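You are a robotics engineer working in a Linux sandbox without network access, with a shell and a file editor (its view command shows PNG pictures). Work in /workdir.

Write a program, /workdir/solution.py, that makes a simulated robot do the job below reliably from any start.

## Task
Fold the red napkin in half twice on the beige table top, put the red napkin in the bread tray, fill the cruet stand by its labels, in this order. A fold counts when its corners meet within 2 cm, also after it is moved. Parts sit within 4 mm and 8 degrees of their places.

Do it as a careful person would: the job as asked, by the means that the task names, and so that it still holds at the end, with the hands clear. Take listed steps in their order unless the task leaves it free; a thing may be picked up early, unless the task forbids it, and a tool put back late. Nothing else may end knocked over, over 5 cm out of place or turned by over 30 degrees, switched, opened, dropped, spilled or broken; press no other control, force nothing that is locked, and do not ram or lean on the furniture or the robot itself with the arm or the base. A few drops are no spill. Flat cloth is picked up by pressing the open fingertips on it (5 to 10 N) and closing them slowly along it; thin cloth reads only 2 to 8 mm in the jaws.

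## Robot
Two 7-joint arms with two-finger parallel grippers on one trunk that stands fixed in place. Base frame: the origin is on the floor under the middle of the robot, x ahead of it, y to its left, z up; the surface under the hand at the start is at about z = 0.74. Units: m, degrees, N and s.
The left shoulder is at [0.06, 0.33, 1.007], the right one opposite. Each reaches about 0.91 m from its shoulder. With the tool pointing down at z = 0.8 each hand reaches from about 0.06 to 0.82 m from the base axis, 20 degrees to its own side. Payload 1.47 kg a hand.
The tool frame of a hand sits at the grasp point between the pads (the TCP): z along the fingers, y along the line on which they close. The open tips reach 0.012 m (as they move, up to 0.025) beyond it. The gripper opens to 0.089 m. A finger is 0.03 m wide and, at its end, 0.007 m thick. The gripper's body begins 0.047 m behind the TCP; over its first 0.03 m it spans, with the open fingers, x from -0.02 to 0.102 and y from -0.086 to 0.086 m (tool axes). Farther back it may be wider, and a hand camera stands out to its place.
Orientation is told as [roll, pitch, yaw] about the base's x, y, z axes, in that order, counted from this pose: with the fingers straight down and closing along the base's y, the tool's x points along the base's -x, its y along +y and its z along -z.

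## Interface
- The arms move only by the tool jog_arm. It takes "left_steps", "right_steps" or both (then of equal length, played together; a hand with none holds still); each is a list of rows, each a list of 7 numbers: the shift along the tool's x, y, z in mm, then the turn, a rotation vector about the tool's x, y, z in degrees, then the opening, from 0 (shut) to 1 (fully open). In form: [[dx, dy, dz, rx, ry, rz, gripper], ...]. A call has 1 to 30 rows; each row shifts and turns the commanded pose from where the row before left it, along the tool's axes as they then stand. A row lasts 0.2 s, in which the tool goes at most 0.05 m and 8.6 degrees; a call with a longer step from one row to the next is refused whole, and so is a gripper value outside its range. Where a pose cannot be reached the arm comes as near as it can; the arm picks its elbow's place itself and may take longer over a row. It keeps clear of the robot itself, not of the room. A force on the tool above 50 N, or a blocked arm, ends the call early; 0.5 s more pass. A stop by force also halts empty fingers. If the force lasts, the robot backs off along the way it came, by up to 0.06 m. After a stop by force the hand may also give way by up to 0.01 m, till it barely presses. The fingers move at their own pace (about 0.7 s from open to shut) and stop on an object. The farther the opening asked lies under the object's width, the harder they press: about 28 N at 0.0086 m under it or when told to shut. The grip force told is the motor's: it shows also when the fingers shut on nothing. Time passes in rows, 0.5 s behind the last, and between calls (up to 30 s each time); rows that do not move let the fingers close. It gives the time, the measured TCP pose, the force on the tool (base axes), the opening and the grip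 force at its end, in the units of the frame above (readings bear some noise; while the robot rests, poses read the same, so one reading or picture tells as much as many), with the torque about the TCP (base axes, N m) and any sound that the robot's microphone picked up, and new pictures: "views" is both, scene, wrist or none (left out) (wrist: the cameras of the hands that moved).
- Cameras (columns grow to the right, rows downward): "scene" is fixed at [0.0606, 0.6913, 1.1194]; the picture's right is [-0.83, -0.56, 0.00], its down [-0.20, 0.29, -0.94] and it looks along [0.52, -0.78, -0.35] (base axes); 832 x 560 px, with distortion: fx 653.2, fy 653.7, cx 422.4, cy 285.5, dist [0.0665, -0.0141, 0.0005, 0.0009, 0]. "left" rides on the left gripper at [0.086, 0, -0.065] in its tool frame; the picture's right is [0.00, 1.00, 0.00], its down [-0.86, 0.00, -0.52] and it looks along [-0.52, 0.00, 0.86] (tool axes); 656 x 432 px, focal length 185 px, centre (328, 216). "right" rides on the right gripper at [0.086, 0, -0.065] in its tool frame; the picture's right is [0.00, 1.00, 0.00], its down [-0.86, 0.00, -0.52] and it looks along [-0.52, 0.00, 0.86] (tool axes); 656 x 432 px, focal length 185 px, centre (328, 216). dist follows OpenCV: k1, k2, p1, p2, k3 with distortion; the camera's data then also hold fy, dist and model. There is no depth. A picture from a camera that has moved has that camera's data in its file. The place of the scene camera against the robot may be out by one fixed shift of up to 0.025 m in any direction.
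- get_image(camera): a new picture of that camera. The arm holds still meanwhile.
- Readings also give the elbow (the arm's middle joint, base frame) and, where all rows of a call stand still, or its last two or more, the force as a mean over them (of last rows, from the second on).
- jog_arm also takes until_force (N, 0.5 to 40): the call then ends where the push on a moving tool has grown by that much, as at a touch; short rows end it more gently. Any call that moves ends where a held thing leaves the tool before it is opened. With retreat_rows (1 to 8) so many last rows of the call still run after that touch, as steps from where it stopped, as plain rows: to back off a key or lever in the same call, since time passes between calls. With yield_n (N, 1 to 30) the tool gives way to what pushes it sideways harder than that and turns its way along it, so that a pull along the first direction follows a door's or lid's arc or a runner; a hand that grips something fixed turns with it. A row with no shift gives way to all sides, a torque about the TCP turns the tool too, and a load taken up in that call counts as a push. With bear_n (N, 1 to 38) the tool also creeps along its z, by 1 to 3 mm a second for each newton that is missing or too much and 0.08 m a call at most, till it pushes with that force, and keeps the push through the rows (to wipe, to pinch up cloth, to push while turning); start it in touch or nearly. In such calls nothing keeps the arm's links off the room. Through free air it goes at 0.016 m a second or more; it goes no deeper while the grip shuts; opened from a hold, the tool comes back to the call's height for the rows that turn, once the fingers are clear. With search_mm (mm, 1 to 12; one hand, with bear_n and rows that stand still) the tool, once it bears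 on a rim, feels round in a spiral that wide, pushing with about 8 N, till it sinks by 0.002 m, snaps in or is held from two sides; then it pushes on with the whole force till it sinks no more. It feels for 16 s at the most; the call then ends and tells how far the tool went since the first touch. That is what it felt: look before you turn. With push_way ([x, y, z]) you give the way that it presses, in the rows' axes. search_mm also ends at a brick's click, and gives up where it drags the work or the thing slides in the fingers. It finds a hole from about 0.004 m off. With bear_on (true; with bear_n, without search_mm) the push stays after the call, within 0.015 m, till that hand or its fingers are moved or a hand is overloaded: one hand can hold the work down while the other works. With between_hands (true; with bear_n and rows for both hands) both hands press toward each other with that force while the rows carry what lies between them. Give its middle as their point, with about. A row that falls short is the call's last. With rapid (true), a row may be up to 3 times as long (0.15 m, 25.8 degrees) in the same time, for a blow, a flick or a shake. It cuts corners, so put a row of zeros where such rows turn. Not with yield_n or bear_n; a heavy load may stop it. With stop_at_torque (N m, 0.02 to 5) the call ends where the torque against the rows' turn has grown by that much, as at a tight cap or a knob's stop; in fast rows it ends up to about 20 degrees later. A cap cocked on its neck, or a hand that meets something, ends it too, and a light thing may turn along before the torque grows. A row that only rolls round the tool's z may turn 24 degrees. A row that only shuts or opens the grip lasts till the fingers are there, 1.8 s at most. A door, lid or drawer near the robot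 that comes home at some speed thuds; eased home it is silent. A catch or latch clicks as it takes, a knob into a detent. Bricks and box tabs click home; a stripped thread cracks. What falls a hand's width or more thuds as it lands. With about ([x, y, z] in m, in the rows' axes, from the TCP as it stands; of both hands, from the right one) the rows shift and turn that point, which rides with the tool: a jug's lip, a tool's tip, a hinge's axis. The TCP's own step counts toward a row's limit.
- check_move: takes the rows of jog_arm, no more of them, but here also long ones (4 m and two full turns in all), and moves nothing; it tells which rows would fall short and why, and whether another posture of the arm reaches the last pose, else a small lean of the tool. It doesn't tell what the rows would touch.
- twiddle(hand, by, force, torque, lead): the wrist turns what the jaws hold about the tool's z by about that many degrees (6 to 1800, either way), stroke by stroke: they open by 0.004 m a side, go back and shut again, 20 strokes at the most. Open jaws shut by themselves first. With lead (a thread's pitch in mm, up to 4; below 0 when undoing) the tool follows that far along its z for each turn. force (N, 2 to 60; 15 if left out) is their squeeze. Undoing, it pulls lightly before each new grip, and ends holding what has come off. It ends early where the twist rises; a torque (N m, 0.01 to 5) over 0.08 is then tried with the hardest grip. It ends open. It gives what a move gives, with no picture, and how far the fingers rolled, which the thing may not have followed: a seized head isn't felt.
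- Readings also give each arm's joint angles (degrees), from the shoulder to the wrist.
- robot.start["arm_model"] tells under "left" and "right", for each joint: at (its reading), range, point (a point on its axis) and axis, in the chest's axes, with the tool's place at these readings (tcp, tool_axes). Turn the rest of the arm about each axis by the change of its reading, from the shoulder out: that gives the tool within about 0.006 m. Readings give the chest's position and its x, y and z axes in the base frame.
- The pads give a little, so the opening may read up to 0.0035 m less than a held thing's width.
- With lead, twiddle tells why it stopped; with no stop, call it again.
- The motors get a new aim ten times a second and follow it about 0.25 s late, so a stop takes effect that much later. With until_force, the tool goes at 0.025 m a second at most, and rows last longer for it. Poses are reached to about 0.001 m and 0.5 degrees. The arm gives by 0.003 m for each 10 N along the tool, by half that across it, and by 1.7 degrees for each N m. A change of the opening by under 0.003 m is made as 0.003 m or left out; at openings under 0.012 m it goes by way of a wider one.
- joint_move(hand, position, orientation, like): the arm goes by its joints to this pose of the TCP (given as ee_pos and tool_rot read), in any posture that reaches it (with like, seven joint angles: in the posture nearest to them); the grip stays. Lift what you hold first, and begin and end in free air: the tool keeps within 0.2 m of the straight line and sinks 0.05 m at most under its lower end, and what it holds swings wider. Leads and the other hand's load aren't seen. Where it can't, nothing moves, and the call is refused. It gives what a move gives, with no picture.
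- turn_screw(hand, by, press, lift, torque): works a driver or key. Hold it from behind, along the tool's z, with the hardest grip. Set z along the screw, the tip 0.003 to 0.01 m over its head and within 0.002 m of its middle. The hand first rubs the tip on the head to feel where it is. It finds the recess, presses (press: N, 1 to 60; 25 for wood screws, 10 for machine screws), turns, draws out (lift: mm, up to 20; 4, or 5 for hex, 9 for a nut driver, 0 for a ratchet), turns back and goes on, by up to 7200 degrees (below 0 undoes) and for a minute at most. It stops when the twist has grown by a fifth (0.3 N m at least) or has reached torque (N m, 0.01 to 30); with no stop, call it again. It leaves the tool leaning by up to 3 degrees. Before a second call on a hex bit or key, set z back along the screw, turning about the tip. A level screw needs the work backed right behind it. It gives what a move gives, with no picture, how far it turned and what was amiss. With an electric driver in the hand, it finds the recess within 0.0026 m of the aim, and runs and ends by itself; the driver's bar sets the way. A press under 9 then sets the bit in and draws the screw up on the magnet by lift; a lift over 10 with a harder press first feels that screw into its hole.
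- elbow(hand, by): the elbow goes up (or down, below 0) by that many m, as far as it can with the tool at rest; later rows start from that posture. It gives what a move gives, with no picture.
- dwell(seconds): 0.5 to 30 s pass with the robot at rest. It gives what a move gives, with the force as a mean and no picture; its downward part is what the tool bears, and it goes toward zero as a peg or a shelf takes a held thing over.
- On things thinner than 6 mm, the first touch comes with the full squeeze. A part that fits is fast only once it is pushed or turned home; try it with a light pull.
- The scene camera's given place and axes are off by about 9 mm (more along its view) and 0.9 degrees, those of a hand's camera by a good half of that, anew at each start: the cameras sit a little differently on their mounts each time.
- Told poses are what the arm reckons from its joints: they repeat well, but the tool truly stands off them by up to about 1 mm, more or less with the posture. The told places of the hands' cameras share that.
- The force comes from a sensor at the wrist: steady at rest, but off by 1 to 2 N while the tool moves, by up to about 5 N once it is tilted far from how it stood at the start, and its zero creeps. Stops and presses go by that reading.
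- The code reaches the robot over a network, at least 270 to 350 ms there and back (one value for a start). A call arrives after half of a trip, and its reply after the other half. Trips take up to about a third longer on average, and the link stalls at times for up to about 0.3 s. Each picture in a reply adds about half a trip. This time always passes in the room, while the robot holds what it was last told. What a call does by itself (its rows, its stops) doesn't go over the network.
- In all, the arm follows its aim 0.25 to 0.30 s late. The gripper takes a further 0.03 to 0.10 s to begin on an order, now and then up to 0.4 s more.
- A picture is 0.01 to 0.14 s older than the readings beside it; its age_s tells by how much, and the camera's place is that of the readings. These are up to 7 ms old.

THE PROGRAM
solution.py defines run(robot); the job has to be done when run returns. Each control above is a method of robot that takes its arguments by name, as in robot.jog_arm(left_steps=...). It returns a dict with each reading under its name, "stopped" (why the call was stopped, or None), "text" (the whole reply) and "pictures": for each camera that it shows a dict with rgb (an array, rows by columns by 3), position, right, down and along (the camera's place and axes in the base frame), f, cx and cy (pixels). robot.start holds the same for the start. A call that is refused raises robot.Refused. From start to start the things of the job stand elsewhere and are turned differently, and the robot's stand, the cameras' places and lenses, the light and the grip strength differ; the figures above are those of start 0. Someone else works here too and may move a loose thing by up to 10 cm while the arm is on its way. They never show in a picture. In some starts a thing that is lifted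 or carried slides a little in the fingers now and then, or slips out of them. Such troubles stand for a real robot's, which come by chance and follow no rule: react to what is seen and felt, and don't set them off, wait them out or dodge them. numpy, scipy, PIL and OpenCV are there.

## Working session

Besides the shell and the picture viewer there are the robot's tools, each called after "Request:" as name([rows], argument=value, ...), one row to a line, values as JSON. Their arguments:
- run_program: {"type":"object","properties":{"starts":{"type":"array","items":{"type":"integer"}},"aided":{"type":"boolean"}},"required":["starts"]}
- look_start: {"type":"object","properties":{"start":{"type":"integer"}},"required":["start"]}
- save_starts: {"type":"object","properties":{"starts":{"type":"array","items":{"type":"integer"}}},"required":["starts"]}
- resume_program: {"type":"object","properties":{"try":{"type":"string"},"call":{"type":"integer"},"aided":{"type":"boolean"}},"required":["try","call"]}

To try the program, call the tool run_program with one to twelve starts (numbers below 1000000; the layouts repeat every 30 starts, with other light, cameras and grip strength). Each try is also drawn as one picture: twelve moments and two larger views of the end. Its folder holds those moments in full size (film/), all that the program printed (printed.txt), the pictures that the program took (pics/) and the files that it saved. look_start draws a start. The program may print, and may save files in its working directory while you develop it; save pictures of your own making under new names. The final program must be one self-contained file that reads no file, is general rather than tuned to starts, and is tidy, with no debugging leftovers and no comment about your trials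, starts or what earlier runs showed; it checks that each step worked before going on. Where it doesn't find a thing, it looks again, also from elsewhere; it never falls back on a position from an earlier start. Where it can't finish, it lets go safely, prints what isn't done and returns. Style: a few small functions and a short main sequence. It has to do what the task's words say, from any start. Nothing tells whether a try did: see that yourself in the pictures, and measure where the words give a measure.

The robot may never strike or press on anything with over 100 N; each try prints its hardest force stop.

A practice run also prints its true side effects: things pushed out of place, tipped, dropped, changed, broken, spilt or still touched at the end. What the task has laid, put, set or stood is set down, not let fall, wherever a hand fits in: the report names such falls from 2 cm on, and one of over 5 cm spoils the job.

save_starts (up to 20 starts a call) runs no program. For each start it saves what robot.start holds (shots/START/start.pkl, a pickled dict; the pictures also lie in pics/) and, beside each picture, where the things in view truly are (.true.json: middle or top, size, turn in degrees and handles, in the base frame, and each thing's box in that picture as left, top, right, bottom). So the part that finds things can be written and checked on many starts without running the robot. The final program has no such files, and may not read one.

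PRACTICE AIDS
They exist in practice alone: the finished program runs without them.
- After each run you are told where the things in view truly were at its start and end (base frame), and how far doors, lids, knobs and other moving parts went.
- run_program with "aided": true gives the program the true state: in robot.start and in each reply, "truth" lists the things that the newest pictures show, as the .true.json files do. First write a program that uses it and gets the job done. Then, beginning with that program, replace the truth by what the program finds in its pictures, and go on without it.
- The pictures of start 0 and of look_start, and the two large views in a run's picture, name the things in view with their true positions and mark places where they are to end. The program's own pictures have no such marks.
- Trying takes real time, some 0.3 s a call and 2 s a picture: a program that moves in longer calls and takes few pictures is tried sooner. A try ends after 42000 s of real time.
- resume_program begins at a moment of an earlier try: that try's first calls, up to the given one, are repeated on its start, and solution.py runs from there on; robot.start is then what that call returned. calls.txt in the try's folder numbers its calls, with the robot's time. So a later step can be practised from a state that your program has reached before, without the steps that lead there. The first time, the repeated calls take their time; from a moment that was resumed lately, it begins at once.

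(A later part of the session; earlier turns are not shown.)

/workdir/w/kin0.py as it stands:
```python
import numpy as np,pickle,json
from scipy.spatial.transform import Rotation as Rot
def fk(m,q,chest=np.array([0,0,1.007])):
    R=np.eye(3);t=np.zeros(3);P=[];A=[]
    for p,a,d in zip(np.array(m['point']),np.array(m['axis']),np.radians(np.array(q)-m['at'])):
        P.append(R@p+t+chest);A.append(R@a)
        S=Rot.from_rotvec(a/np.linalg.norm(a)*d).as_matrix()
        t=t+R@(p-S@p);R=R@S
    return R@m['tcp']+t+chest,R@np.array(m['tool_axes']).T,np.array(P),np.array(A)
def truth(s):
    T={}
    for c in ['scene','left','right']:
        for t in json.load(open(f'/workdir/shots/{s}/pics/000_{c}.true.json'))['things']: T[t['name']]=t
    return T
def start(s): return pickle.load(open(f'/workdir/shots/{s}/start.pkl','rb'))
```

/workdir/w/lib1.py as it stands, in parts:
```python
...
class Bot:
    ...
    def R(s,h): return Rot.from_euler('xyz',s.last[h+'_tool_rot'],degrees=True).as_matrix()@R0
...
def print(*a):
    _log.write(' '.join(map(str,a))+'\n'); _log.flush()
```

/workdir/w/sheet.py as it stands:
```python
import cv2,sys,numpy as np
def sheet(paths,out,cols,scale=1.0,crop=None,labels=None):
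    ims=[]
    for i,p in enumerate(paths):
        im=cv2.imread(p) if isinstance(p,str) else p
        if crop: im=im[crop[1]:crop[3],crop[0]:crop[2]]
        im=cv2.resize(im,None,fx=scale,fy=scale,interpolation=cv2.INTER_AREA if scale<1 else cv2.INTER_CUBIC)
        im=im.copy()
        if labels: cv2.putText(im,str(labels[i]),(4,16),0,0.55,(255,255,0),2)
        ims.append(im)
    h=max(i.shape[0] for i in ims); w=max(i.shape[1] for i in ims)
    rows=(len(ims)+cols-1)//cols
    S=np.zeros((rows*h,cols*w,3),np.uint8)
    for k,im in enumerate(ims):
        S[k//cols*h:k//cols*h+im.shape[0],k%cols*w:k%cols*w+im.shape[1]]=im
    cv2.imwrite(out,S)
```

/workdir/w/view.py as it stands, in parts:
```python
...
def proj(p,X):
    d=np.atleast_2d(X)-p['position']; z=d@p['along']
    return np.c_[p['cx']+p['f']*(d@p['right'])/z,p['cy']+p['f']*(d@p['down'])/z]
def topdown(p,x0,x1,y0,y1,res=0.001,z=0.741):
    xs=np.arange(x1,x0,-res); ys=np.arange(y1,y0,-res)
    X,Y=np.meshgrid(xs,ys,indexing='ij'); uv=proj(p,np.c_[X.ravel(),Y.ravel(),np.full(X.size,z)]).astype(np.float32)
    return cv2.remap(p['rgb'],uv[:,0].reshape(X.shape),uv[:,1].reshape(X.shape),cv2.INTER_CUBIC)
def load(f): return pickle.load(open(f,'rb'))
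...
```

Request:
run_program(starts=[0,5,8,10,13,17,20,22,25,27], aided=true)

```text
start 0: the program ran to its end; ended at 58 s after 24 calls; force stops 0; side effects: none; picture: runs/006_start0/film.png
truly, at the start (base frame, m): red napkin middle [0.484, 0.128, 0.76], its own corners [[0.366, 0.164, 0.757], [0.454, 0.118, 0.741], [0.6, 0.097, 0.741], [0.422, 0.185, 0.765]], 20% lying open; beige table top top [0.66, -0.05, 0.74], turned -90.0 degrees; set basket top [0.433, -0.25, 0.744], turned -89.0 degrees; salt cellar middle [0.845, -0.327, 0.771], turned -75.0 degrees; pepper pot middle [0.484, -0.07, 0.771], turned -162.0 degrees; oil cruet middle [0.678, -0.252, 0.787], turned 99.0 degrees; vinegar cruet middle [0.734, -0.206, 0.787], turned 173.0 degrees; herb shaker middle [0.726, 0.165, 0.771], turned -127.0 degrees; bread tray middle [0.433, -0.25, 0.757], turned -89.0 degrees; cruet stand middle [0.712, -0.02, 0.752], turned -90.0 degrees
truly, at the end (base frame, m): red napkin middle [0.484, 0.128, 0.76], its own corners [[0.366, 0.164, 0.757], [0.454, 0.118, 0.741], [0.6, 0.097, 0.741], [0.422, 0.185, 0.765]], 20% lying open; beige table top top [0.66, -0.05, 0.74], turned -90.0 degrees; set basket top [0.433, -0.25, 0.744], turned -89.0 degrees; salt cellar middle [0.845, -0.327, 0.771], turned -75.0 degrees; pepper pot middle [0.484, -0.07, 0.771], turned -162.0 degrees; oil cruet middle [0.678, -0.252, 0.787], turned 99.0 degrees; vinegar cruet middle [0.734, -0.206, 0.787], turned 173.0 degrees; herb shaker middle [0.726, 0.165, 0.771], turned -127.0 degrees; cruet stand middle [0.712, -0.02, 0.752], turned -90.0 degrees; bread tray middle [0.433, -0.25, 0.757], turned -89.0 degrees; cruet set leaflet middle [0.899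, -0.048, 0.873], turned -94.0 degrees
truly, parts that move: dough mixer speed dial turns from 0 (shut) to 120 (open) degrees: 0 at the start, 0 to 0 on the way, 0 at the end

start 5: the program ran to its end; ended at 63 s after 25 calls; force stops 0; side effects: none; picture: runs/006_start5/film.png
truly, at the start (base frame, m): red napkin middle [0.54, 0.045, 0.756], its own corners [[0.464, 0.149, 0.741], [0.516, 0.055, 0.741], [0.602, -0.012, 0.741], [0.682, 0.09, 0.741]], 29% lying open; beige table top top [0.71, -0.05, 0.74], turned -90.0 degrees; set basket top [0.521, -0.199, 0.744], turned -87.0 degrees; salt cellar middle [0.645, -0.359, 0.771], turned 109.0 degrees; pepper pot middle [0.685, -0.263, 0.771], turned 114.0 degrees; oil cruet middle [0.757, -0.271, 0.787], turned 80.0 degrees; vinegar cruet middle [0.722, -0.188, 0.787], turned 12.0 degrees; herb shaker middle [0.666, -0.044, 0.771], turned 174.0 degrees; bread tray middle [0.521, -0.199, 0.757], turned -87.0 degrees; cruet stand middle [0.762, -0.02, 0.752], turned -90.0 degrees
truly, at the end (base frame, m): red napkin middle [0.54, 0.045, 0.756], its own corners [[0.464, 0.149, 0.741], [0.516, 0.055, 0.741], [0.602, -0.012, 0.741], [0.682, 0.09, 0.741]], 29% lying open; beige table top top [0.71, -0.05, 0.74], turned -90.0 degrees; set basket top [0.521, -0.199, 0.744], turned -87.0 degrees; salt cellar middle [0.645, -0.359, 0.771], turned 109.0 degrees; pepper pot middle [0.685, -0.263, 0.771], turned 114.0 degrees; oil cruet middle [0.757, -0.271, 0.787], turned 80.0 degrees; vinegar cruet middle [0.722, -0.188, 0.787], turned 12.0 degrees; herb shaker middle [0.666, -0.044, 0.771], turned 174.0 degrees; cruet stand middle [0.762, -0.02, 0.752], turned -90.0 degrees;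 bread tray middle [0.521, -0.199, 0.757], turned -87.0 degrees; cruet set leaflet middle [0.969, -0.05, 0.873], turned -90.0 degrees
truly, parts that move: dough mixer speed dial turns from 0 (shut) to 120 (open) degrees: 0 at the start, 0 to 0 on the way, 0 at the end

start 8: the program ran to its end; ended at 59 s after 24 calls; force stops 0; side effects: none; picture: runs/006_start8/film.png
truly, at the start (base frame, m): red napkin middle [0.452, 0.065, 0.76], its own corners [[0.389, 0.176, 0.745], [0.433, 0.081, 0.74], [0.526, 0.013, 0.741], [0.428, 0.127, 0.794]], 22% lying open; beige table top top [0.66, -0.05, 0.74], turned -90.0 degrees; set basket top [0.44, -0.25, 0.744], turned -90.0 degrees; salt cellar middle [0.601, -0.137, 0.771], turned -137.0 degrees; pepper pot middle [0.712, -0.348, 0.771], turned 23.0 degrees; oil cruet middle [0.783, -0.368, 0.787], turned -87.0 degrees; vinegar cruet middle [0.735, -0.198, 0.787], turned 29.0 degrees; herb shaker middle [0.675, 0.195, 0.771], turned 3.0 degrees; bread tray middle [0.44, -0.25, 0.757], turned -90.0 degrees; cruet stand middle [0.712, -0.02, 0.752], turned -90.0 degrees
truly, at the end (base frame, m): red napkin middle [0.452, 0.065, 0.76], its own corners [[0.389, 0.176, 0.745], [0.433, 0.081, 0.74], [0.526, 0.013, 0.741], [0.428, 0.127, 0.794]], 22% lying open; beige table top top [0.66, -0.05, 0.74], turned -90.0 degrees; set basket top [0.44, -0.25, 0.744], turned -90.0 degrees; salt cellar middle [0.601, -0.137, 0.771], turned -137.0 degrees; pepper pot middle [0.712, -0.348, 0.771], turned 23.0 degrees; oil cruet middle [0.783, -0.368, 0.787], turned -87.0 degrees; vinegar cruet middle [0.735, -0.198, 0.787], turned 29.0 degrees; herb shaker middle [0.675, 0.195, 0.771], turned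 3.0 degrees; cruet stand middle [0.712, -0.02, 0.752], turned -90.0 degrees; bread tray middle [0.44, -0.25, 0.757], turned -90.0 degrees; cruet set leaflet middle [0.919, -0.05, 0.873], turned -90.0 degrees
truly, parts that move: dough mixer speed dial turns from 0 (shut) to 120 (open) degrees: 0 at the start, 0 to 0 on the way, 0 at the end

start 10: the program ran to its end; ended at 57 s after 24 calls; force stops 0; side effects: none; picture: runs/006_start10/film.png
truly, at the start (base frame, m): red napkin middle [0.477, 0.075, 0.759], its own corners [[0.368, 0.147, 0.748], [0.453, 0.091, 0.742], [0.57, 0.037, 0.741], [0.421, 0.119, 0.773]], 22% lying open; beige table top top [0.66, 0.0, 0.74], turned -90.0 degrees; set basket top [0.416, -0.199, 0.744], turned -91.0 degrees; salt cellar middle [0.736, -0.173, 0.771], turned -3.0 degrees; pepper pot middle [0.71, -0.259, 0.771], turned -167.0 degrees; oil cruet middle [0.624, -0.284, 0.787], turned -139.0 degrees; vinegar cruet middle [0.668, -0.134, 0.787], turned -106.0 degrees; herb shaker middle [0.639, 0.315, 0.771], turned 161.0 degrees; bread tray middle [0.416, -0.199, 0.757], turned -91.0 degrees; cruet stand middle [0.712, 0.03, 0.752], turned -90.0 degrees
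truly, at the end (base frame, m): red napkin middle [0.477, 0.075, 0.759], its own corners [[0.368, 0.147, 0.748], [0.453, 0.091, 0.742], [0.57, 0.037, 0.741], [0.421, 0.119, 0.773]], 22% lying open; beige table top top [0.66, 0.0, 0.74], turned -90.0 degrees; set basket top [0.416, -0.199, 0.744], turned -91.0 degrees; salt cellar middle [0.736, -0.173, 0.771], turned -3.0 degrees; pepper pot middle [0.71, -0.259, 0.771], turned -167.0 degrees; oil cruet middle [0.624, -0.284, 0.787], turned -139.0 degrees; vinegar cruet middle [0.668, -0.134, 0.787], turned -106.0 degrees; herb shaker middle [0.639, 0.315, 0.771], turned 161.0 degrees; cruet stand middle [0.712, 0.03, 0.752], turned -90.0 degrees; cruet set leaflet middle [0.895, -0.026, 0.873], turned -89.0 degrees; bread tray middle [0.416, -0.199, 0.757], turned -91.0 degrees
truly, parts that move: dough mixer speed dial turns from 0 (shut) to 120 (open) degrees: 0 at the start, 0 to 0 on the way, 0 at the end

start 13: the program ran to its end; ended at 58 s after 24 calls; force stops 0; side effects: none; picture: runs/006_start13/film.png
truly, at the start (base frame, m): red napkin middle [0.446, 0.169, 0.759], its own corners [[0.352, 0.255, 0.749], [0.43, 0.173, 0.741], [0.53, 0.142, 0.741], [0.408, 0.207, 0.782]], 22% lying open; beige table top top [0.56, 0.0, 0.74], turned -90.0 degrees; set basket top [0.417, -0.212, 0.744], turned -89.0 degrees; salt cellar middle [0.507, -0.036, 0.771], turned 113.0 degrees; pepper pot middle [0.663, -0.13, 0.771], turned -96.0 degrees; oil cruet middle [0.604, -0.282, 0.787], turned -145.0 degrees; vinegar cruet middle [0.602, -0.163, 0.787], turned -114.0 degrees; herb shaker middle [0.531, 0.279, 0.771], turned 79.0 degrees; bread tray middle [0.417, -0.212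, 0.757], turned -89.0 degrees; cruet stand middle [0.612, 0.03, 0.752], turned -90.0 degrees
truly, at the end (base frame, m): red napkin middle [0.446, 0.169, 0.759], its own corners [[0.352, 0.255, 0.749], [0.43, 0.173, 0.741], [0.53, 0.142, 0.741], [0.408, 0.207, 0.782]], 22% lying open; beige table top top [0.56, 0.0, 0.74], turned -90.0 degrees; set basket top [0.417, -0.212, 0.744], turned -89.0 degrees; salt cellar middle [0.507, -0.036, 0.771], turned 113.0 degrees; pepper pot middle [0.663, -0.13, 0.771], turned -96.0 degrees; oil cruet middle [0.604, -0.282, 0.787], turned -145.0 degrees; vinegar cruet middle [0.602, -0.163, 0.787], turned -114.0 degrees; herb shaker middle [0.531, 0.279, 0.771], turned 79.0 degrees; cruet stand middle [0.612, 0.03, 0.752], turned -90.0 degrees; bread tray middle [0.417, -0.212, 0.757], turned -89.0 degrees; cruet set leaflet middle [0.807, -0.042, 0.873], turned -90.0 degrees
truly, parts that move: dough mixer speed dial turns from 0 (shut) to 120 (open) degrees: 0 at the start, 0 to 0 on the way, 0 at the end

start 17: the program ran to its end; ended at 60 s after 33 calls; force stops 0; side effects: none; picture: runs/006_start17/film.png
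truly, at the start (base frame, m): red napkin middle [0.545, 0.187, 0.76], its own corners [[0.465, 0.278, 0.76], [0.532, 0.192, 0.741], [0.619, 0.13, 0.741], [0.526, 0.249, 0.773]], 19% lying open; beige table top top [0.71, 0.05, 0.74], turned -90.0 degrees; set basket top [0.486, -0.132, 0.744], turned -92.0 degrees; salt cellar middle [0.678, 0.048, 0.771], turned -162.0 degrees; pepper pot middle [0.684, -0.012, 0.771], turned 153.0 degrees; oil cruet middle [0.662, -0.261, 0.787], turned -123.0 degrees; vinegar cruet middle [0.712, -0.108, 0.787], turned 172.0 degrees; herb shaker middle [0.699, 0.256, 0.771], turned -66.0 degrees; drinks fridge door middle [0.48, -0.637, 0.956], turned to 0.0 degrees (shut 0.0, open 112.0); drink can middle [0.67, -0.548, 0.852], turned -92.0 degrees; drink can middle [0.669, -0.639, 0.852], turned -90.0 degrees; drink can middle [0.668, -0.46, 0.852], turned -91.0 degrees; drink can middle [0.749, -0.549, 0.852], turned -92.0 degrees; drink can middle [0.75, -0.641, 0.852], turned -92.0 degrees; drink can middle [0.748, -0.459, 0.852], turned -90.0 degrees
truly, at the end (base frame, m): red napkin middle [0.545, 0.187, 0.76], its own corners [[0.465, 0.278, 0.76], [0.532, 0.192, 0.741], [0.619, 0.13, 0.741], [0.526, 0.249, 0.773]], 19% lying open; beige table top top [0.71, 0.05, 0.74], turned -90.0 degrees; set basket top [0.486, -0.132, 0.744], turned -92.0 degrees; salt cellar middle [0.678, 0.048, 0.771], turned -162.0 degrees; pepper pot middle [0.684, -0.012, 0.771], turned 153.0 degrees; oil cruet middle [0.662, -0.261, 0.787], turned -123.0 degrees; vinegar cruet middle [0.712, -0.108, 0.787], turned 172.0 degrees; herb shaker middle [0.699, 0.256, 0.771], turned -66.0 degrees; bread tray middle [0.486, -0.132, 0.757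], turned -92.0 degrees; cruet stand middle [0.762, 0.08, 0.752], turned -90.0 degrees; cruet set leaflet middle [0.956, 0.021, 0.873], turned -87.0 degrees
truly, parts that move: drinks fridge door turns from 0 (shut) to 112 (open) degrees: 0 at the start, 0 to 0 on the way, 0 at the end

start 20: the program ran to its end; ended at 66 s after 33 calls; force stops 0; side effects: none; picture: runs/006_start20/film.png
truly, at the start (base frame, m): red napkin middle [0.382, 0.122, 0.76], its own corners [[0.28, 0.202, 0.746], [0.355, 0.133, 0.742], [0.439, 0.124, 0.749], [0.336, 0.167, 0.778]], 22% lying open; beige table top top [0.56, 0.0, 0.74], turned -90.0 degrees; set basket top [0.336, -0.171, 0.744], turned -97.0 degrees; salt cellar middle [0.628, -0.177, 0.771], turned 67.0 degrees; pepper pot middle [0.514, -0.22, 0.771], turned 123.0 degrees; oil cruet middle [0.6, -0.289, 0.787], turned -129.0 degrees; vinegar cruet middle [0.522, -0.022, 0.787], turned 168.0 degrees; herb shaker middle [0.663, 0.291, 0.771], turned -171.0 degrees; drinks fridge door middle [0.33, -0.687, 0.956], turned to 0.0 degrees (shut 0.0, open 112.0); drink can middle [0.519, -0.689, 0.852], turned -90.0 degrees; drink can middle [0.52, -0.598, 0.852], turned -92.0 degrees; drink can middle [0.518, -0.51, 0.852], turned -91.0 degrees; cruet stand middle [0.612, 0.03, 0.752], turned -90.0 degrees; drink can middle [0.6, -0.691, 0.852], turned -92.0 degrees; drink can middle [0.599, -0.6, 0.852], turned -92.0 degrees; drink can middle [0.598, -0.509, 0.852], turned -90.0 degrees
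truly, at the end (base frame, m): red napkin middle [0.382, 0.122, 0.76], its own corners [[0.28, 0.202, 0.746], [0.355, 0.133, 0.742], [0.439, 0.124, 0.749], [0.336, 0.167, 0.778]], 22% lying open; beige table top top [0.56, 0.0, 0.74], turned -90.0 degrees; set basket top [0.336, -0.171, 0.744], turned -97.0 degrees; salt cellar middle [0.628, -0.177, 0.771], turned 67.0 degrees; pepper pot middle [0.514, -0.22, 0.771], turned 123.0 degrees; oil cruet middle [0.6, -0.289, 0.787], turned -129.0 degrees; vinegar cruet middle [0.522, -0.022, 0.787], turned 168.0 degrees; herb shaker middle [0.663, 0.291, 0.771], turned -171.0 degrees; cruet stand middle [0.612, 0.03, 0.752], turned -90.0 degrees; bread tray middle [0.336, -0.171, 0.757], turned -97.0 degrees; cruet set leaflet middle [0.819, 0.0, 0.873], turned -90.0 degrees
truly, parts that move: drinks fridge door turns from 0 (shut) to 112 (open) degrees: 0 at the start, 0 to 0 on the way, 0 at the end

start 22: the program ran to its end; ended at 59 s after 33 calls; force stops 0; side effects: drinks fridge fridge door is still touched; picture: runs/006_start22/film.png
truly, at the start (base frame, m): red napkin middle [0.588, 0.274, 0.758], its own corners [[0.492, 0.372, 0.741], [0.566, 0.281, 0.741], [0.71, 0.228, 0.741], [0.573, 0.349, 0.769]], 23% lying open; beige table top top [0.71, 0.1, 0.74], turned -90.0 degrees; set basket top [0.466, -0.026, 0.744], turned -90.0 degrees; salt cellar middle [0.715, -0.154, 0.771], turned 103.0 degrees; pepper pot middle [0.644, 0.084, 0.771], turned 11.0 degrees; oil cruet middle [0.641, -0.101, 0.787], turned -133.0 degrees; vinegar cruet middle [0.67, -0.025, 0.787], turned 44.0 degrees; herb shaker middle [0.684, 0.36, 0.771], turned 111.0 degrees; drinks fridge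 door middle [0.48, -0.588, 0.956], turned to 0.0 degrees (shut 0.0, open 112.0); bread tray middle [0.466, -0.026, 0.757], turned -90.0 degrees; drink can middle [0.669, -0.59, 0.852], turned -90.0 degrees; drink can middle [0.67, -0.498, 0.852], turned -92.0 degrees; cruet stand middle [0.762, 0.13, 0.752], turned -90.0 degrees; drink can middle [0.667, -0.41, 0.852], turned -91.0 degrees; drink can middle [0.75, -0.592, 0.852], turned -92.0 degrees; drink can middle [0.749, -0.5, 0.852], turned -92.0 degrees
truly, at the end (base frame, m): red napkin middle [0.588, 0.274, 0.758], its own corners [[0.492, 0.372, 0.741], [0.566, 0.281, 0.741], [0.71, 0.228, 0.741], [0.573, 0.349, 0.769]], 23% lying open; beige table top top [0.71, 0.1, 0.74], turned -90.0 degrees; set basket top [0.466, -0.026, 0.744], turned -90.0 degrees; salt cellar middle [0.715, -0.154, 0.771], turned 103.0 degrees; pepper pot middle [0.644, 0.084, 0.771], turned 11.0 degrees; oil cruet middle [0.641, -0.101, 0.787], turned -133.0 degrees; vinegar cruet middle [0.67, -0.025, 0.787], turned 44.0 degrees; herb shaker middle [0.684, 0.36, 0.771], turned 111.0 degrees; bread tray middle [0.466, -0.026, 0.757], turned -90.0 degrees; cruet stand middle [0.762, 0.13, 0.752], turned -90.0 degrees; cruet set leaflet middle [0.927, 0.164, 0.873], turned -94.0 degrees
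truly, parts that move: drinks fridge door turns from 0 (shut) to 112 (open) degrees: 0 at the start, 0 to 0 on the way, 0 at the end

start 25: the program ran to its end; ended at 57 s after 24 calls; force stops 0; side effects: none; picture: runs/006_start25/film.png
truly, at the start (base frame, m): red napkin middle [0.429, 0.098, 0.758], its own corners [[0.347, 0.203, 0.744], [0.393, 0.099, 0.741], [0.498, 0.08, 0.741], [0.436, 0.111, 0.759]], 22% lying open; beige table top top [0.61, -0.05, 0.74], turned -90.0 degrees; set basket top [0.383, -0.233, 0.744], turned -93.0 degrees; salt cellar middle [0.633, -0.182, 0.771], turned -101.0 degrees; pepper pot middle [0.576, 0.029, 0.771], turned 157.0 degrees; oil cruet middle [0.697, -0.251, 0.787], turned -13.0 degrees; vinegar cruet middle [0.547, -0.098, 0.787], turned 140.0 degrees; herb shaker middle [0.73, -0.098, 0.771], turned -24.0 degrees; bread tray middle [0.383, -0.233, 0.757], turned -93.0 degrees; cruet stand middle [0.662, -0.02, 0.752], turned -90.0 degrees
truly, at the end (base frame, m): red napkin middle [0.429, 0.098, 0.758], its own corners [[0.347, 0.203, 0.744], [0.393, 0.099, 0.741], [0.498, 0.08, 0.741], [0.436, 0.111, 0.759]], 22% lying open; beige table top top [0.61, -0.05, 0.74], turned -90.0 degrees; set basket top [0.383, -0.233, 0.744], turned -93.0 degrees; salt cellar middle [0.633, -0.182, 0.771], turned -101.0 degrees; pepper pot middle [0.576, 0.029, 0.771], turned 157.0 degrees; oil cruet middle [0.697, -0.251, 0.787], turned -13.0 degrees; vinegar cruet middle [0.547, -0.098, 0.787], turned 140.0 degrees; herb shaker middle [0.73, -0.098, 0.771], turned -24.0 degrees; cruet stand middle [0.662, -0.02, 0.752], turned -90.0 degrees; bread tray middle [0.383, -0.233, 0.757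], turned -93.0 degrees; cruet set leaflet middle [0.872, 0.001, 0.873], turned -89.0 degrees
truly, parts that move: dough mixer speed dial turns from 0 (shut) to 120 (open) degrees: 0 at the start, 0 to 0 on the way, 0 at the end

start 27: the program ran to its end; ended at 64 s after 33 calls; force stops 0; side effects: none; picture: runs/006_start27/film.png
truly, at the start (base frame, m): red napkin middle [0.548, 0.085, 0.761], its own corners [[0.456, 0.148, 0.758], [0.531, 0.089, 0.741], [0.62, 0.005, 0.775], [0.514, 0.137, 0.784]], 18% lying open; set basket top [0.432, -0.209, 0.744], turned -88.0 degrees; salt cellar middle [0.622, 0.029, 0.771], turned -15.0 degrees; pepper pot middle [0.665, -0.294, 0.771], turned 102.0 degrees; oil cruet middle [0.606, -0.231, 0.787], turned -31.0 degrees; vinegar cruet middle [0.751, -0.134, 0.787], turned 64.0 degrees; herb shaker middle [0.582, 0.237, 0.771], turned -155.0 degrees; drinks fridge door middle [0.43, -0.687, 0.956], turned to 0.0 degrees (shut 0.0, open 112.0); drink can middle [0.62, -0.598, 0.852], turned -92.0 degrees; drink can middle [0.619, -0.689, 0.852], turned -90.0 degrees; drink can middle [0.618, -0.51, 0.852], turned -91.0 degrees; drink can middle [0.699, -0.6, 0.852], turned -92.0 degrees; drink can middle [0.7, -0.691, 0.852], turned -92.0 degrees; drink can middle [0.698, -0.509, 0.852], turned -90.0 degrees
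truly, at the end (base frame, m): red napkin middle [0.548, 0.085, 0.761], its own corners [[0.456, 0.148, 0.758], [0.531, 0.089, 0.741], [0.62, 0.005, 0.775], [0.514, 0.137, 0.784]], 18% lying open; beige table top top [0.66, 0.0, 0.74], turned -90.0 degrees; set basket top [0.432, -0.209, 0.744], turned -88.0 degrees; salt cellar middle [0.622, 0.029, 0.771], turned -15.0 degrees; pepper pot middle [0.665, -0.294, 0.771], turned 102.0 degrees; oil cruet middle [0.606, -0.231, 0.787], turned -31.0 degrees; vinegar cruet middle [0.751, -0.134, 0.787], turned 64.0 degrees; herb shaker middle [0.582, 0.237, 0.771], turned -155.0 degrees; cruet stand middle [0.712, 0.03, 0.752], turned -90.0 degrees; bread tray middle [0.432, -0.209, 0.757], turned -88.0 degrees; cruet set leaflet middle [0.919, 0.0, 0.873], turned -90.0 degrees
truly, parts that move: drinks fridge door turns from 0 (shut) to 112 (open) degrees: 0 at the start, 0 to 0 on the way, 0 at the end; dough mixer speed dial turns from 0 (shut) to 120 (open) degrees: 0 at the start, 0 to 0 on the way, 0 at the end
```

```bash
cd /workdir; cat runs/006_start20/log.txt; grep -E "SHORT|STOP" runs/006*/log.txt | cut -c1-200 | head -20;  python3 w/view.py 4 0.6 '006_start22' '*_s'
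```

```text
 t6.9 wall14 right [   0.136   -0.569    1.33  -162.6      0.316   -0.006] F [0.0, 0.2, 0.0] w 0.0196
[-70.7, -18.6, -1.2, 69.7, -0.2, 128.8, 90.6] [0.0441, -0.2891, 1.301]
 t8.5 wall18 right [   0.105   -0.473    1.331 -162.       0.19     0.062] F [-0.3, 0.1, 0.1] w 0.0196
[-70.0, -32.9, -1.0, 78.2, -0.4, 134.7, 90.9] [0.02, -0.2221, 1.2809]
 t9.9 wall21 right [   0.159   -0.444    1.329 -139.1     -0.217   -0.055] F [-0.2, -0.2, -0.1] w 0.0196
[-64.2, -33.4, 4.9, 78.6, 3.5, 134.7, 81.5] [0.013, -0.2218, 1.2801]
 t11.4 wall23 right [   0.195   -0.394    1.33  -115.401   -0.357   -0.052] F [0.1, -0.1, 0.0] w 0.0196
[-56.0, -34.2, 9.4, 77.9, 7.2, 135.9, 72.3] [-0.001, -0.224, 1.2781]
 t12.9 wall26 right [  0.21   -0.335   1.33  -91.9     0.2    -0.007] F [-0.2, -0.1, 0.0] w 0.0196
[-47.6, -36.1, 12.8, 77.8, 11.2, 136.9, 62.9] [-0.0201, -0.225, 1.2739]
 t14.4 wall29 right [  0.2    -0.275   1.33  -68.4     0.093   0.037] F [-0.2, -0.2, 0.0] w 0.0196
[-38.8, -38.0, 15.7, 76.9, 14.8, 139.1, 53.4] [-0.041, -0.231, 1.2689]
 t15.9 wall32 right [  0.166  -0.224   1.33  -45.3     0.071   0.07 ] F [-0.2, -0.2, -0.2] w 0.0196
[-29.4, -40.5, 17.3, 75.9, 18.3, 141.7, 43.7] [-0.0649, -0.2422, 1.262]
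[-34.2, -66.4, 27.5, 127.6, 27.7, 113.5, 49.4] [-0.133, -0.169, 1.1669]
[29.5, -12.9, 1.4, 125.1, 0.0, 67.8, -58.9] [0.047, 0.3359, 1.3041]
[16.5, -23.5, 16.5, 137.7, -2.0, 52.1, 33.4] [-0.012, 0.3359, 1.2962]
[3.4, -2.5, 25.9, 113.9, 1.3, 68.9, 128.7] [0.0929, 0.305, 1.302]
[2.0, -17.1, 17.4, 149.7, -7.7, 22.8, 86.3] [0.0211, 0.3159, 1.3021]
[33.0, -8.2, 0.3, 128.8, 0.0, 59.7, -86.8] [0.0679, 0.3241, 1.3041]
[-62.1, -56.3, 62.6, 123.3, 47.8, 91.4, 75.9] [-0.007, -0.1051, 1.19]
[-43.3, -45.8, 58.4, 133.7, 39.8, 62.7, -4.8] [-0.0481, -0.167, 1.2311]
[-35.9, -13.3, 55.6, 119.0, 11.7, 68.9, -85.2] [0.054, -0.272, 1.2991]
STOPPED stopped in row 8 (right hand): the arm was blocked (forearm on something outside); the commanded pose is now t
SHORT right [  0.48   -0.15    0.93  150.    -10.      0.      0.089] [-0.003 -0.001  0.007 -6.276  1.228 -0.104  0.   ] [-35.1, 9.5, 59.7, 114.6, -5.0, 68.7, -116.8]
[-35.1, 9.5, 59.7, 114.6, -5.0, 68.7, -116.8] [0.1471, -0.3359, 1.292]
[-51.7, -7.1, 84.5, 137.4, -7.0, 12.8, 40.8] [0.0821, -0.2731, 1.298]
runs/006_start17/log.txt:STOPPED stopped in row 6 (right hand): the arm was blocked (forearm on something outside); the commanded pose is now t
runs/006_start17/log.txt:SHORT right [  0.61   -0.1     1.    100.      0.      0.      0.089] [ -0.026  -0.003   0.009 -75.406  11.965  -0.393   0.   ] [-37.0, 29.1, 76.8, 98.7, -38.7, 68.1, 24.1]
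runs/006_start17/log.txt:STOPPED stopped in row 3 (right hand): the arm was blocked (forearm on something outside); the commanded pose is now t
runs/006_start17/log.txt:SHORT right [  0.63   -0.1     0.93  150.    -10.      0.      0.089] [  -0.042   -0.004    0.074 -118.002   21.043   -0.466    0.   ] [-35.7, 31.2, 76.3, 97.2, -40.0, 69.6, 1
runs/006_start17/log.txt:STOPPED stopped in row 3 (right hand): the arm was blocked (forearm on something outside); the commanded pose is now t
runs/006_start17/log.txt:SHORT right [ 0.66   0.     0.93   0.    30.    10.     0.089] [ -0.071  -0.102   0.076  28.207 -16.456 -10.231   0.   ] [-37.3, 28.8, 76.6, 99.7, -39.8, 66.0, 21.0]
runs/006_start20/log.txt:STOPPED stopped in row 8 (right hand): the arm was blocked (forearm on something outside); the commanded pose is now t
runs/006_start20/log.txt:SHORT right [  0.48   -0.15    0.93  150.    -10.      0.      0.089] [-0.003 -0.001  0.007 -6.276  1.228 -0.104  0.   ] [-35.1, 9.5, 59.7, 114.6, -5.0, 68.7, -116.8]
runs/006_start22/log.txt:STOPPED stopped in row 6 (right hand): the arm was blocked (forearm on something outside); the commanded pose is now t
runs/006_start22/log.txt:SHORT right [  0.56   -0.05    1.    -90.      0.      0.      0.089] [-0.002 -0.002  0.003  0.2   -0.4   -0.101  0.   ] [-13.0, 28.7, 55.6, 85.5, -23.6, 78.8, 133.9]
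runs/006_start22/log.txt:STOPPED stopped in row 14 (right hand): the arm was blocked (forearm on something outside); the commanded pose is now 
runs/006_start22/log.txt:SHORT right [ 0.59  -0.05   1.     0.    15.     0.     0.089] [ -0.006   0.003   0.01  -11.256  -0.728  -0.043   0.   ] [-24.0, 29.4, 69.1, 94.2, -39.9, 67.3, 64.6]
runs/006_start22/log.txt:STOPPED stopped in row 3 (right hand): the arm was blocked (forearm on something outside); the commanded pose is now t
runs/006_start22/log.txt:SHORT right [  0.61   -0.05    1.    100.      0.      0.      0.089] [  -0.033   -0.001    0.022 -106.924   14.362   -0.363    0.   ] [-26.3, 27.4, 71.2, 95.0, -38.5, 68.2, 5
runs/006_start22/log.txt:STOPPED stopped in row 4 (right hand): the arm was blocked (forearm on something outside); the commanded pose is now t
runs/006_start22/log.txt:SHORT right [  0.63   -0.05    0.93  150.    -10.      0.      0.089] [  -0.056   -0.006    0.098 -142.736   22.961   -0.429    0.   ] [-27.6, 28.4, 73.3, 93.8, -38.3, 70.9, 4
runs/006_start22/log.txt:STOPPED stopped in row 3 (right hand): the arm was blocked; the commanded pose is now the measured one
runs/006_start22/log.txt:SHORT right [ 0.66   0.05   0.93   0.    30.    10.     0.089] [ -0.073  -0.095   0.086   5.966 -14.681  -9.381   0.   ] [-24.8, 29.8, 70.6, 94.0, -40.9, 67.1, 47.9]
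runs/006_start27/log.txt:STOPPED stopped in row 7 (right hand): the arm was blocked; the commanded pose is now the measured one
runs/006_start27/log.txt:SHORT right [  0.58   -0.15    0.93  150.    -10.      0.      0.089] [ -0.008   0.004   0.032 -18.65    4.123   0.028   0.   ] [-17.4, 25.0, 44.9, 91.9, -15.3, 75.9, -101.3]
```

View /workdir/w/a.jpg

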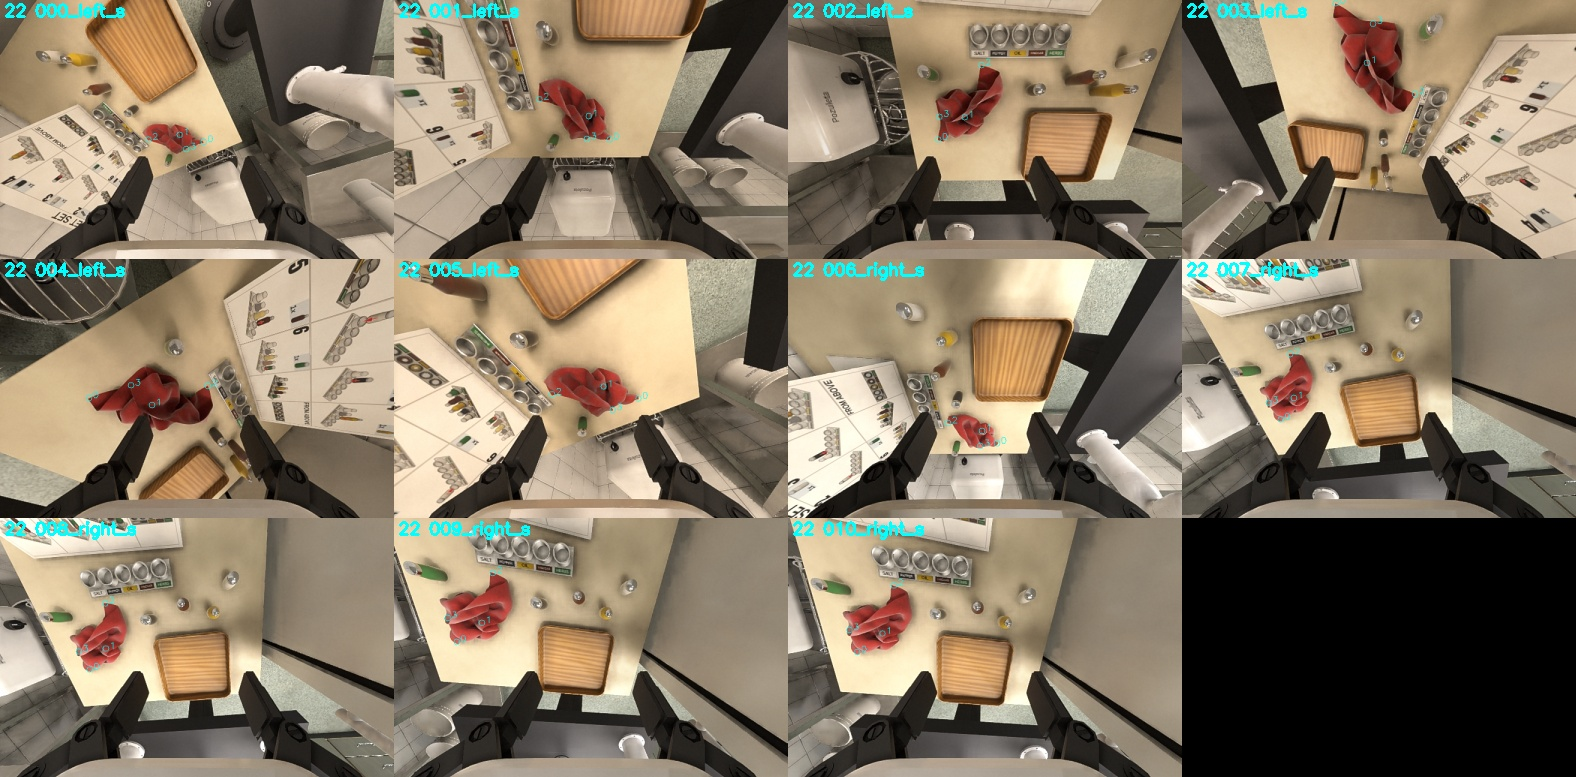

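```bash
cd /workdir; cat > w/t1.py <<'E'
import sys,re,glob; sys.path.insert(0,'w')
from kin0 import *
np.set_printoptions(precision=3,suppress=True,linewidth=160)
m=start(0)['arm_model']['right']
TT={17:(.71,.05),20:(.56,0),22:(.71,.1),27:(.66,0)}
for s,T in TT.items():
    for l in open(f'runs/006_start{s}/log.txt'):
        if l.startswith('SHORT'):
            q=eval(l[l.rindex('['):]); p,R,P,A=fk(m,q)
            t=np.linspace(0,1,21)[:,None]; S=P[3]+(P[5]-P[3])*t
            c=np.array([T[0]-.25,T[1]-.395]); d=np.linalg.norm(np.maximum((S[:,:2]-c)*[-1,1],0),axis=1)
            h=np.array([T[0]-.30,T[1]-.435]); dh=np.linalg.norm(S[:,:2]-h,axis=1)
            print(s,'corner',d.min().round(3),t[d.argmin(),0],'handle',dh.min().round(3),t[dh.argmin(),0],S[dh.argmin(),2].round(2),P[3],P[5])
E
python3 w/t1.py
cat > w/cal.py <<'E'
import sys,glob,time; sys.path.insert(0,'/workdir/w')
from view import *
from scipy.spatial.transform import Rotation as Rot
from scipy.optimize import least_squares
np.set_printoptions(precision=2,suppress=True,linewidth=160)
def axes(p): return np.c_[p['right'],p['down'],p['along']]
def feats(p,res=0.0015):
    c=p['position']; x1,y1=c[0]+.45,c[1]+.45
    im=topdown(p,x1-.9,x1,y1-.9,y1,res)
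    valid=np.zeros(p['rgb'].shape,np.uint8); valid[3:250,3:-3]=255
    m=topdown(dict(p,rgb=valid),x1-.9,x1,y1-.9,y1,res)[...,0]
    k,d=cv2.SIFT_create(1500,contrastThreshold=0.015).detectAndCompute(cv2.cvtColor(im,cv2.COLOR_RGB2GRAY),cv2.erode(m,np.ones((9,9))))
    uv=np.array([a.pt for a in k])-0.25
    X=np.c_[x1-uv[:,1]*res,y1-uv[:,0]*res,np.full(len(uv),0.741)]
    r=(X-c)@axes(p); return r/np.linalg.norm(r,axis=1)[:,None],d
def fix(p,x):
    A=axes(p); B=A@Rot.from_rotvec(x[3:]).as_matrix()
    return dict(p,position=p['position']+A@x[:3],right=B[:,0],down=B[:,1],along=B[:,2])
def calibrate(pics,verbose=False):
    F=[feats(p) for p in pics]; pairs=[]
    for i in range(len(pics)):
        for j in range(i):
            M=[(a.queryIdx,a.trainIdx) for a,b in cv2.BFMatcher().knnMatch(F[i][1],F[j][1],k=2) if a.distance<0.7*b.distance]
            if len(M)>5: M=np.array(M); pairs.append((i,j,F[i][0][M[:,0]],F[j][0][M[:,1]]))
    def res(x):
        Q=[fix(p,x) for p in pics]; out=[]
        for i,j,a,b in pairs:
            a=a@axes(Q[i]).T; b=b@axes(Q[j]).T; t=Q[i]['position']-Q[j]['position']
            out.append(185*(np.cross(a,b)@t)/np.sqrt((np.cross(a,t)**2).sum(1)+(np.cross(b,t)**2).sum(1)))
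        return np.concatenate(out)
    x=np.zeros(6)
    for s in (4,1.5,0.5):
        x=least_squares(lambda x:np.r_[res(x),x/np.r_[[.003]*3,[.006]*3]*0.5],x,loss='cauchy',f_scale=s,x_scale=0.003).x
    r=res(x)
    if verbose: print(len(r),(abs(r)<1).sum(),np.median(abs(r)).round(2),np.median(abs(res(x*0))).round(2),x[:3]*1000,np.degrees(x[3:]))
    return x
if __name__=='__main__':
  for run in sorted(glob.glob('/workdir/runs/006*')):
    for h in ('left','right'):
        pics=[load(f)['pic'] for f in sorted(glob.glob(f'{run}/shot_*{h}*'))]
        t=time.time(); print(run[-7:],h,end=' '); x=calibrate(pics,True)
        y=calibrate(pics[-5:][:3]); print('      3 views diff',(y-x)[:3]*1000,np.degrees((y-x)[3:]))
        np.save(f'{run}/cal_{h}.npy',x)
E
time python3 w/cal.py
```

```text
17 corner 0.129 0.6000000000000001 handle 0.128 0.45 1.25 [ 0.213 -0.381  1.257] [ 0.484 -0.158  1.24 ]
17 corner 0.123 0.6000000000000001 handle 0.122 0.4 1.25 [ 0.222 -0.383  1.251] [ 0.492 -0.159  1.237]
17 corner 0.13 0.6000000000000001 handle 0.129 0.45 1.25 [ 0.212 -0.381  1.258] [ 0.482 -0.159  1.235]
20 corner 0.126 0.35000000000000003 handle 0.14 0.15000000000000002 1.28 [ 0.147 -0.336  1.292] [ 0.448 -0.184  1.192]
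22 corner 0.12 0.55 handle 0.12 0.4 1.25 [ 0.232 -0.325  1.25 ] [ 0.505 -0.104  1.25 ]
22 corner 0.121 0.6000000000000001 handle 0.116 0.4 1.25 [ 0.226 -0.35   1.253] [ 0.48  -0.108  1.238]
22 corner 0.126 0.6000000000000001 handle 0.121 0.45 1.26 [ 0.216 -0.352  1.259] [ 0.471 -0.11   1.25 ]
22 corner 0.122 0.6000000000000001 handle 0.117 0.45 1.26 [ 0.219 -0.356  1.258] [ 0.473 -0.114  1.258]
22 corner 0.121 0.6000000000000001 handle 0.115 0.4 1.25 [ 0.227 -0.352  1.253] [ 0.479 -0.108  1.242]
27 corner 0.133 0.4 handle 0.146 0.25 1.25 [ 0.221 -0.342  1.257] [ 0.532 -0.184  1.213]
_start0 left 524 335 0.32 1.89 [-3.29 -0.13  0.41] [-0.48 -0.39  0.81]
      3 views diff [-1.98  0.44 -0.61] [-0.07  0.45 -0.54]
_start0 right 384 209 0.49 2.79 [ 1.01  0.17 -2.  ] [0.49 0.44 0.09]
      3 views diff [-0.53  0.37 -0.04] [-0.38  0.04 -0.05]
start10 left 424 258 0.29 3.39 [ 4.78  1.9  -3.96] [ 0.37  0.61 -0.29]
      3 views diff [ -5.59   9.41 -53.61] [0.6  1.09 0.3 ]
start10 right 336 204 0.22 1.94 [-3.56 -1.96 -6.5 ] [ 0.    0.4  -0.42]
      3 views diff [ 13.58   0.66 -96.74] [ 0.04 -0.26  0.42]
start13 left 434 267 0.41 0.83 [-5.45 -4.    2.58] [-0.27  0.54  0.29]
      3 views diff [-3.01  1.17 -2.15] [ 0.09  0.53 -0.31]
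start13 right 328 183 0.51 3.63 [ 2.83  8.09 -1.18] [ 0.38  0.53 -0.29]
      3 views diff [ 2.74  3.27 -5.84] [ 0.02 -0.51  0.55]
start17 left 488 301 0.36 1.25 [ 1.01 -0.49 -8.74] [ 0.29 -0.21 -0.  ]
      3 views diff [-0.1  -0.9   0.09] [-0.11  0.02 -0.06]
start17 right 785 631 0.19 0.45 [-2.75 -5.51  6.92] [-0.6  -0.17  0.1 ]
      3 views diff [-5.4   7.52 -2.83] [ 0.42  0.95 -0.05]
start20 left 609 377 0.41 2.3 [ 4.4  -4.62 -1.8 ] [ 0.2   0.22 -0.12]
      3 views diff [-0.45  1.04  0.96] [ 0.04  0.09 -0.27]
start20 right 332 189 0.33 2.75 [ 2.5  -4.79  0.41] [0.09 0.13 0.09]
      3 views diff [-0.59  0.51  0.9 ] [-0.15  0.04 -0.06]
start22 left 549 323 0.44 0.89 [ 0.55 -1.67  1.16] [-0.01  0.08  0.24]
      3 views diff [   0.4     0.61 -115.31] [ 0.1  -0.09  2.91]
start22 right 864 684 0.18 0.36 [ 2.45  0.83 -0.15] [-0.28  0.29 -0.21]
      3 views diff [-55.05  -0.28 185.94] [13.73 -3.84  0.14]
start25 left 577 339 0.45 4.16 [ 1.03  0.02 18.78] [0.06 0.54 0.43]
      3 views diff [-2.23  1.19 -9.43] [-0.15  0.5  -0.32]
start25 right 327 179 0.54 2.1 [-2.94  1.49 -8.35] [-0.44 -0.16  0.13]
      3 views diff [-0.21 -0.61  3.26] [-0.42  0.03 -0.15]
start27 left 477 291 0.38 1.9 [ 1.07  6.99 -1.5 ] [-0.11  0.11  0.21]
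      3 views diff [ 0.04 -0.46 -3.57] [-0.19  0.07 -0.14]
start27 right 396 225 0.42 1.72 [ 4.32 -1.35  2.85] [-0.32 -0.06  0.12]
      3 views diff [-0.15  0.92 -2.75] [ 0.13  0.11 -0.18]
_start5 left 565 390 0.22 1.08 [-1.43  1.44 -1.27] [-0.1  -0.3   0.44]
      3 views diff [-0.75  0.83 -0.08] [ 0.03  0.24 -0.44]
_start5 right 423 244 0.35 2.22 [-1.89  2.65 -6.24] [-0.08 -0.14 -0.52]
      3 views diff [ 1.07 -0.98 -0.99] [ 0.09 -0.27  0.49]
_start8 left 469 263 0.45 2.0 [ 1.79  4.02 -0.53] [ 0.35  0.34 -0.27]
      3 views diff [ -4.14  -1.7  -46.  ] [-0.39  0.88  0.02]
_start8 right 344 198 0.29 3.66 [-0.22  7.09  3.03] [-0.4   0.83 -0.11]
      3 views diff [ 0.92 -0.99 -2.27] [ 0.1  -0.12  0.23]
real	0m41.625s
user	1m4.271s
sys	0m5.055s
```

```bash
cd /workdir; cat > w/t2.py <<'E'
import sys,glob; sys.path.insert(0,'w')
from cal import *
ims=[]
for s,h,k in [(0,'left',2),(17,'left',2),(10,'left',2)]:
    run=f'runs/006_start{s}'; d=load(glob.glob(f'{run}/shot_{k:03d}*')[0]); p=fix(d['pic'],np.load(f'{run}/cal_{h}.npy'))
    L=d['last']; R=Rot.from_euler('xyz',L[h+'_tool_rot'],degrees=True).as_matrix()@np.diag([-1.,1,-1]); t=np.array(L[h+'_ee_pos']); w=L[h+'_grip_width']
    print(w,(d['pic']['position']-t)@R*1000,R.T@axes(d['pic']))
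    im=cv2.resize((255*(p['rgb'][230:390,170:490,::-1]/255)**0.6).astype(np.uint8),None,fx=4,fy=4,interpolation=cv2.INTER_CUBIC)
    for sg in(-1,1):
        X=np.array([[x,sg*(w/2+y),z] for x in(-.015,.015) for y in(0,.007) for z in(.012,-.02)])
        for u in proj(p,t+X@R.T): cv2.circle(im,tuple(((u-[170,230])*4).astype(int)),3,(0,0,255),-1)
    ims.append(im[:480])
sheet(ims,'w/a.jpg',1,1)
E
python3 w/t2.py
```

```text
0.0887 [ 87.08  -0.49 -64.37] [[ 0.   -0.86 -0.52]
 [ 1.    0.    0.  ]
 [-0.   -0.52  0.86]]
0.0889 [ 85.53   0.46 -64.57] [[-0.   -0.86 -0.52]
 [ 1.   -0.   -0.  ]
 [-0.   -0.52  0.86]]
0.0888 [ 86.67  -0.38 -64.19] [[-0.   -0.86 -0.52]
 [ 1.   -0.    0.  ]
 [-0.   -0.52  0.86]]
```

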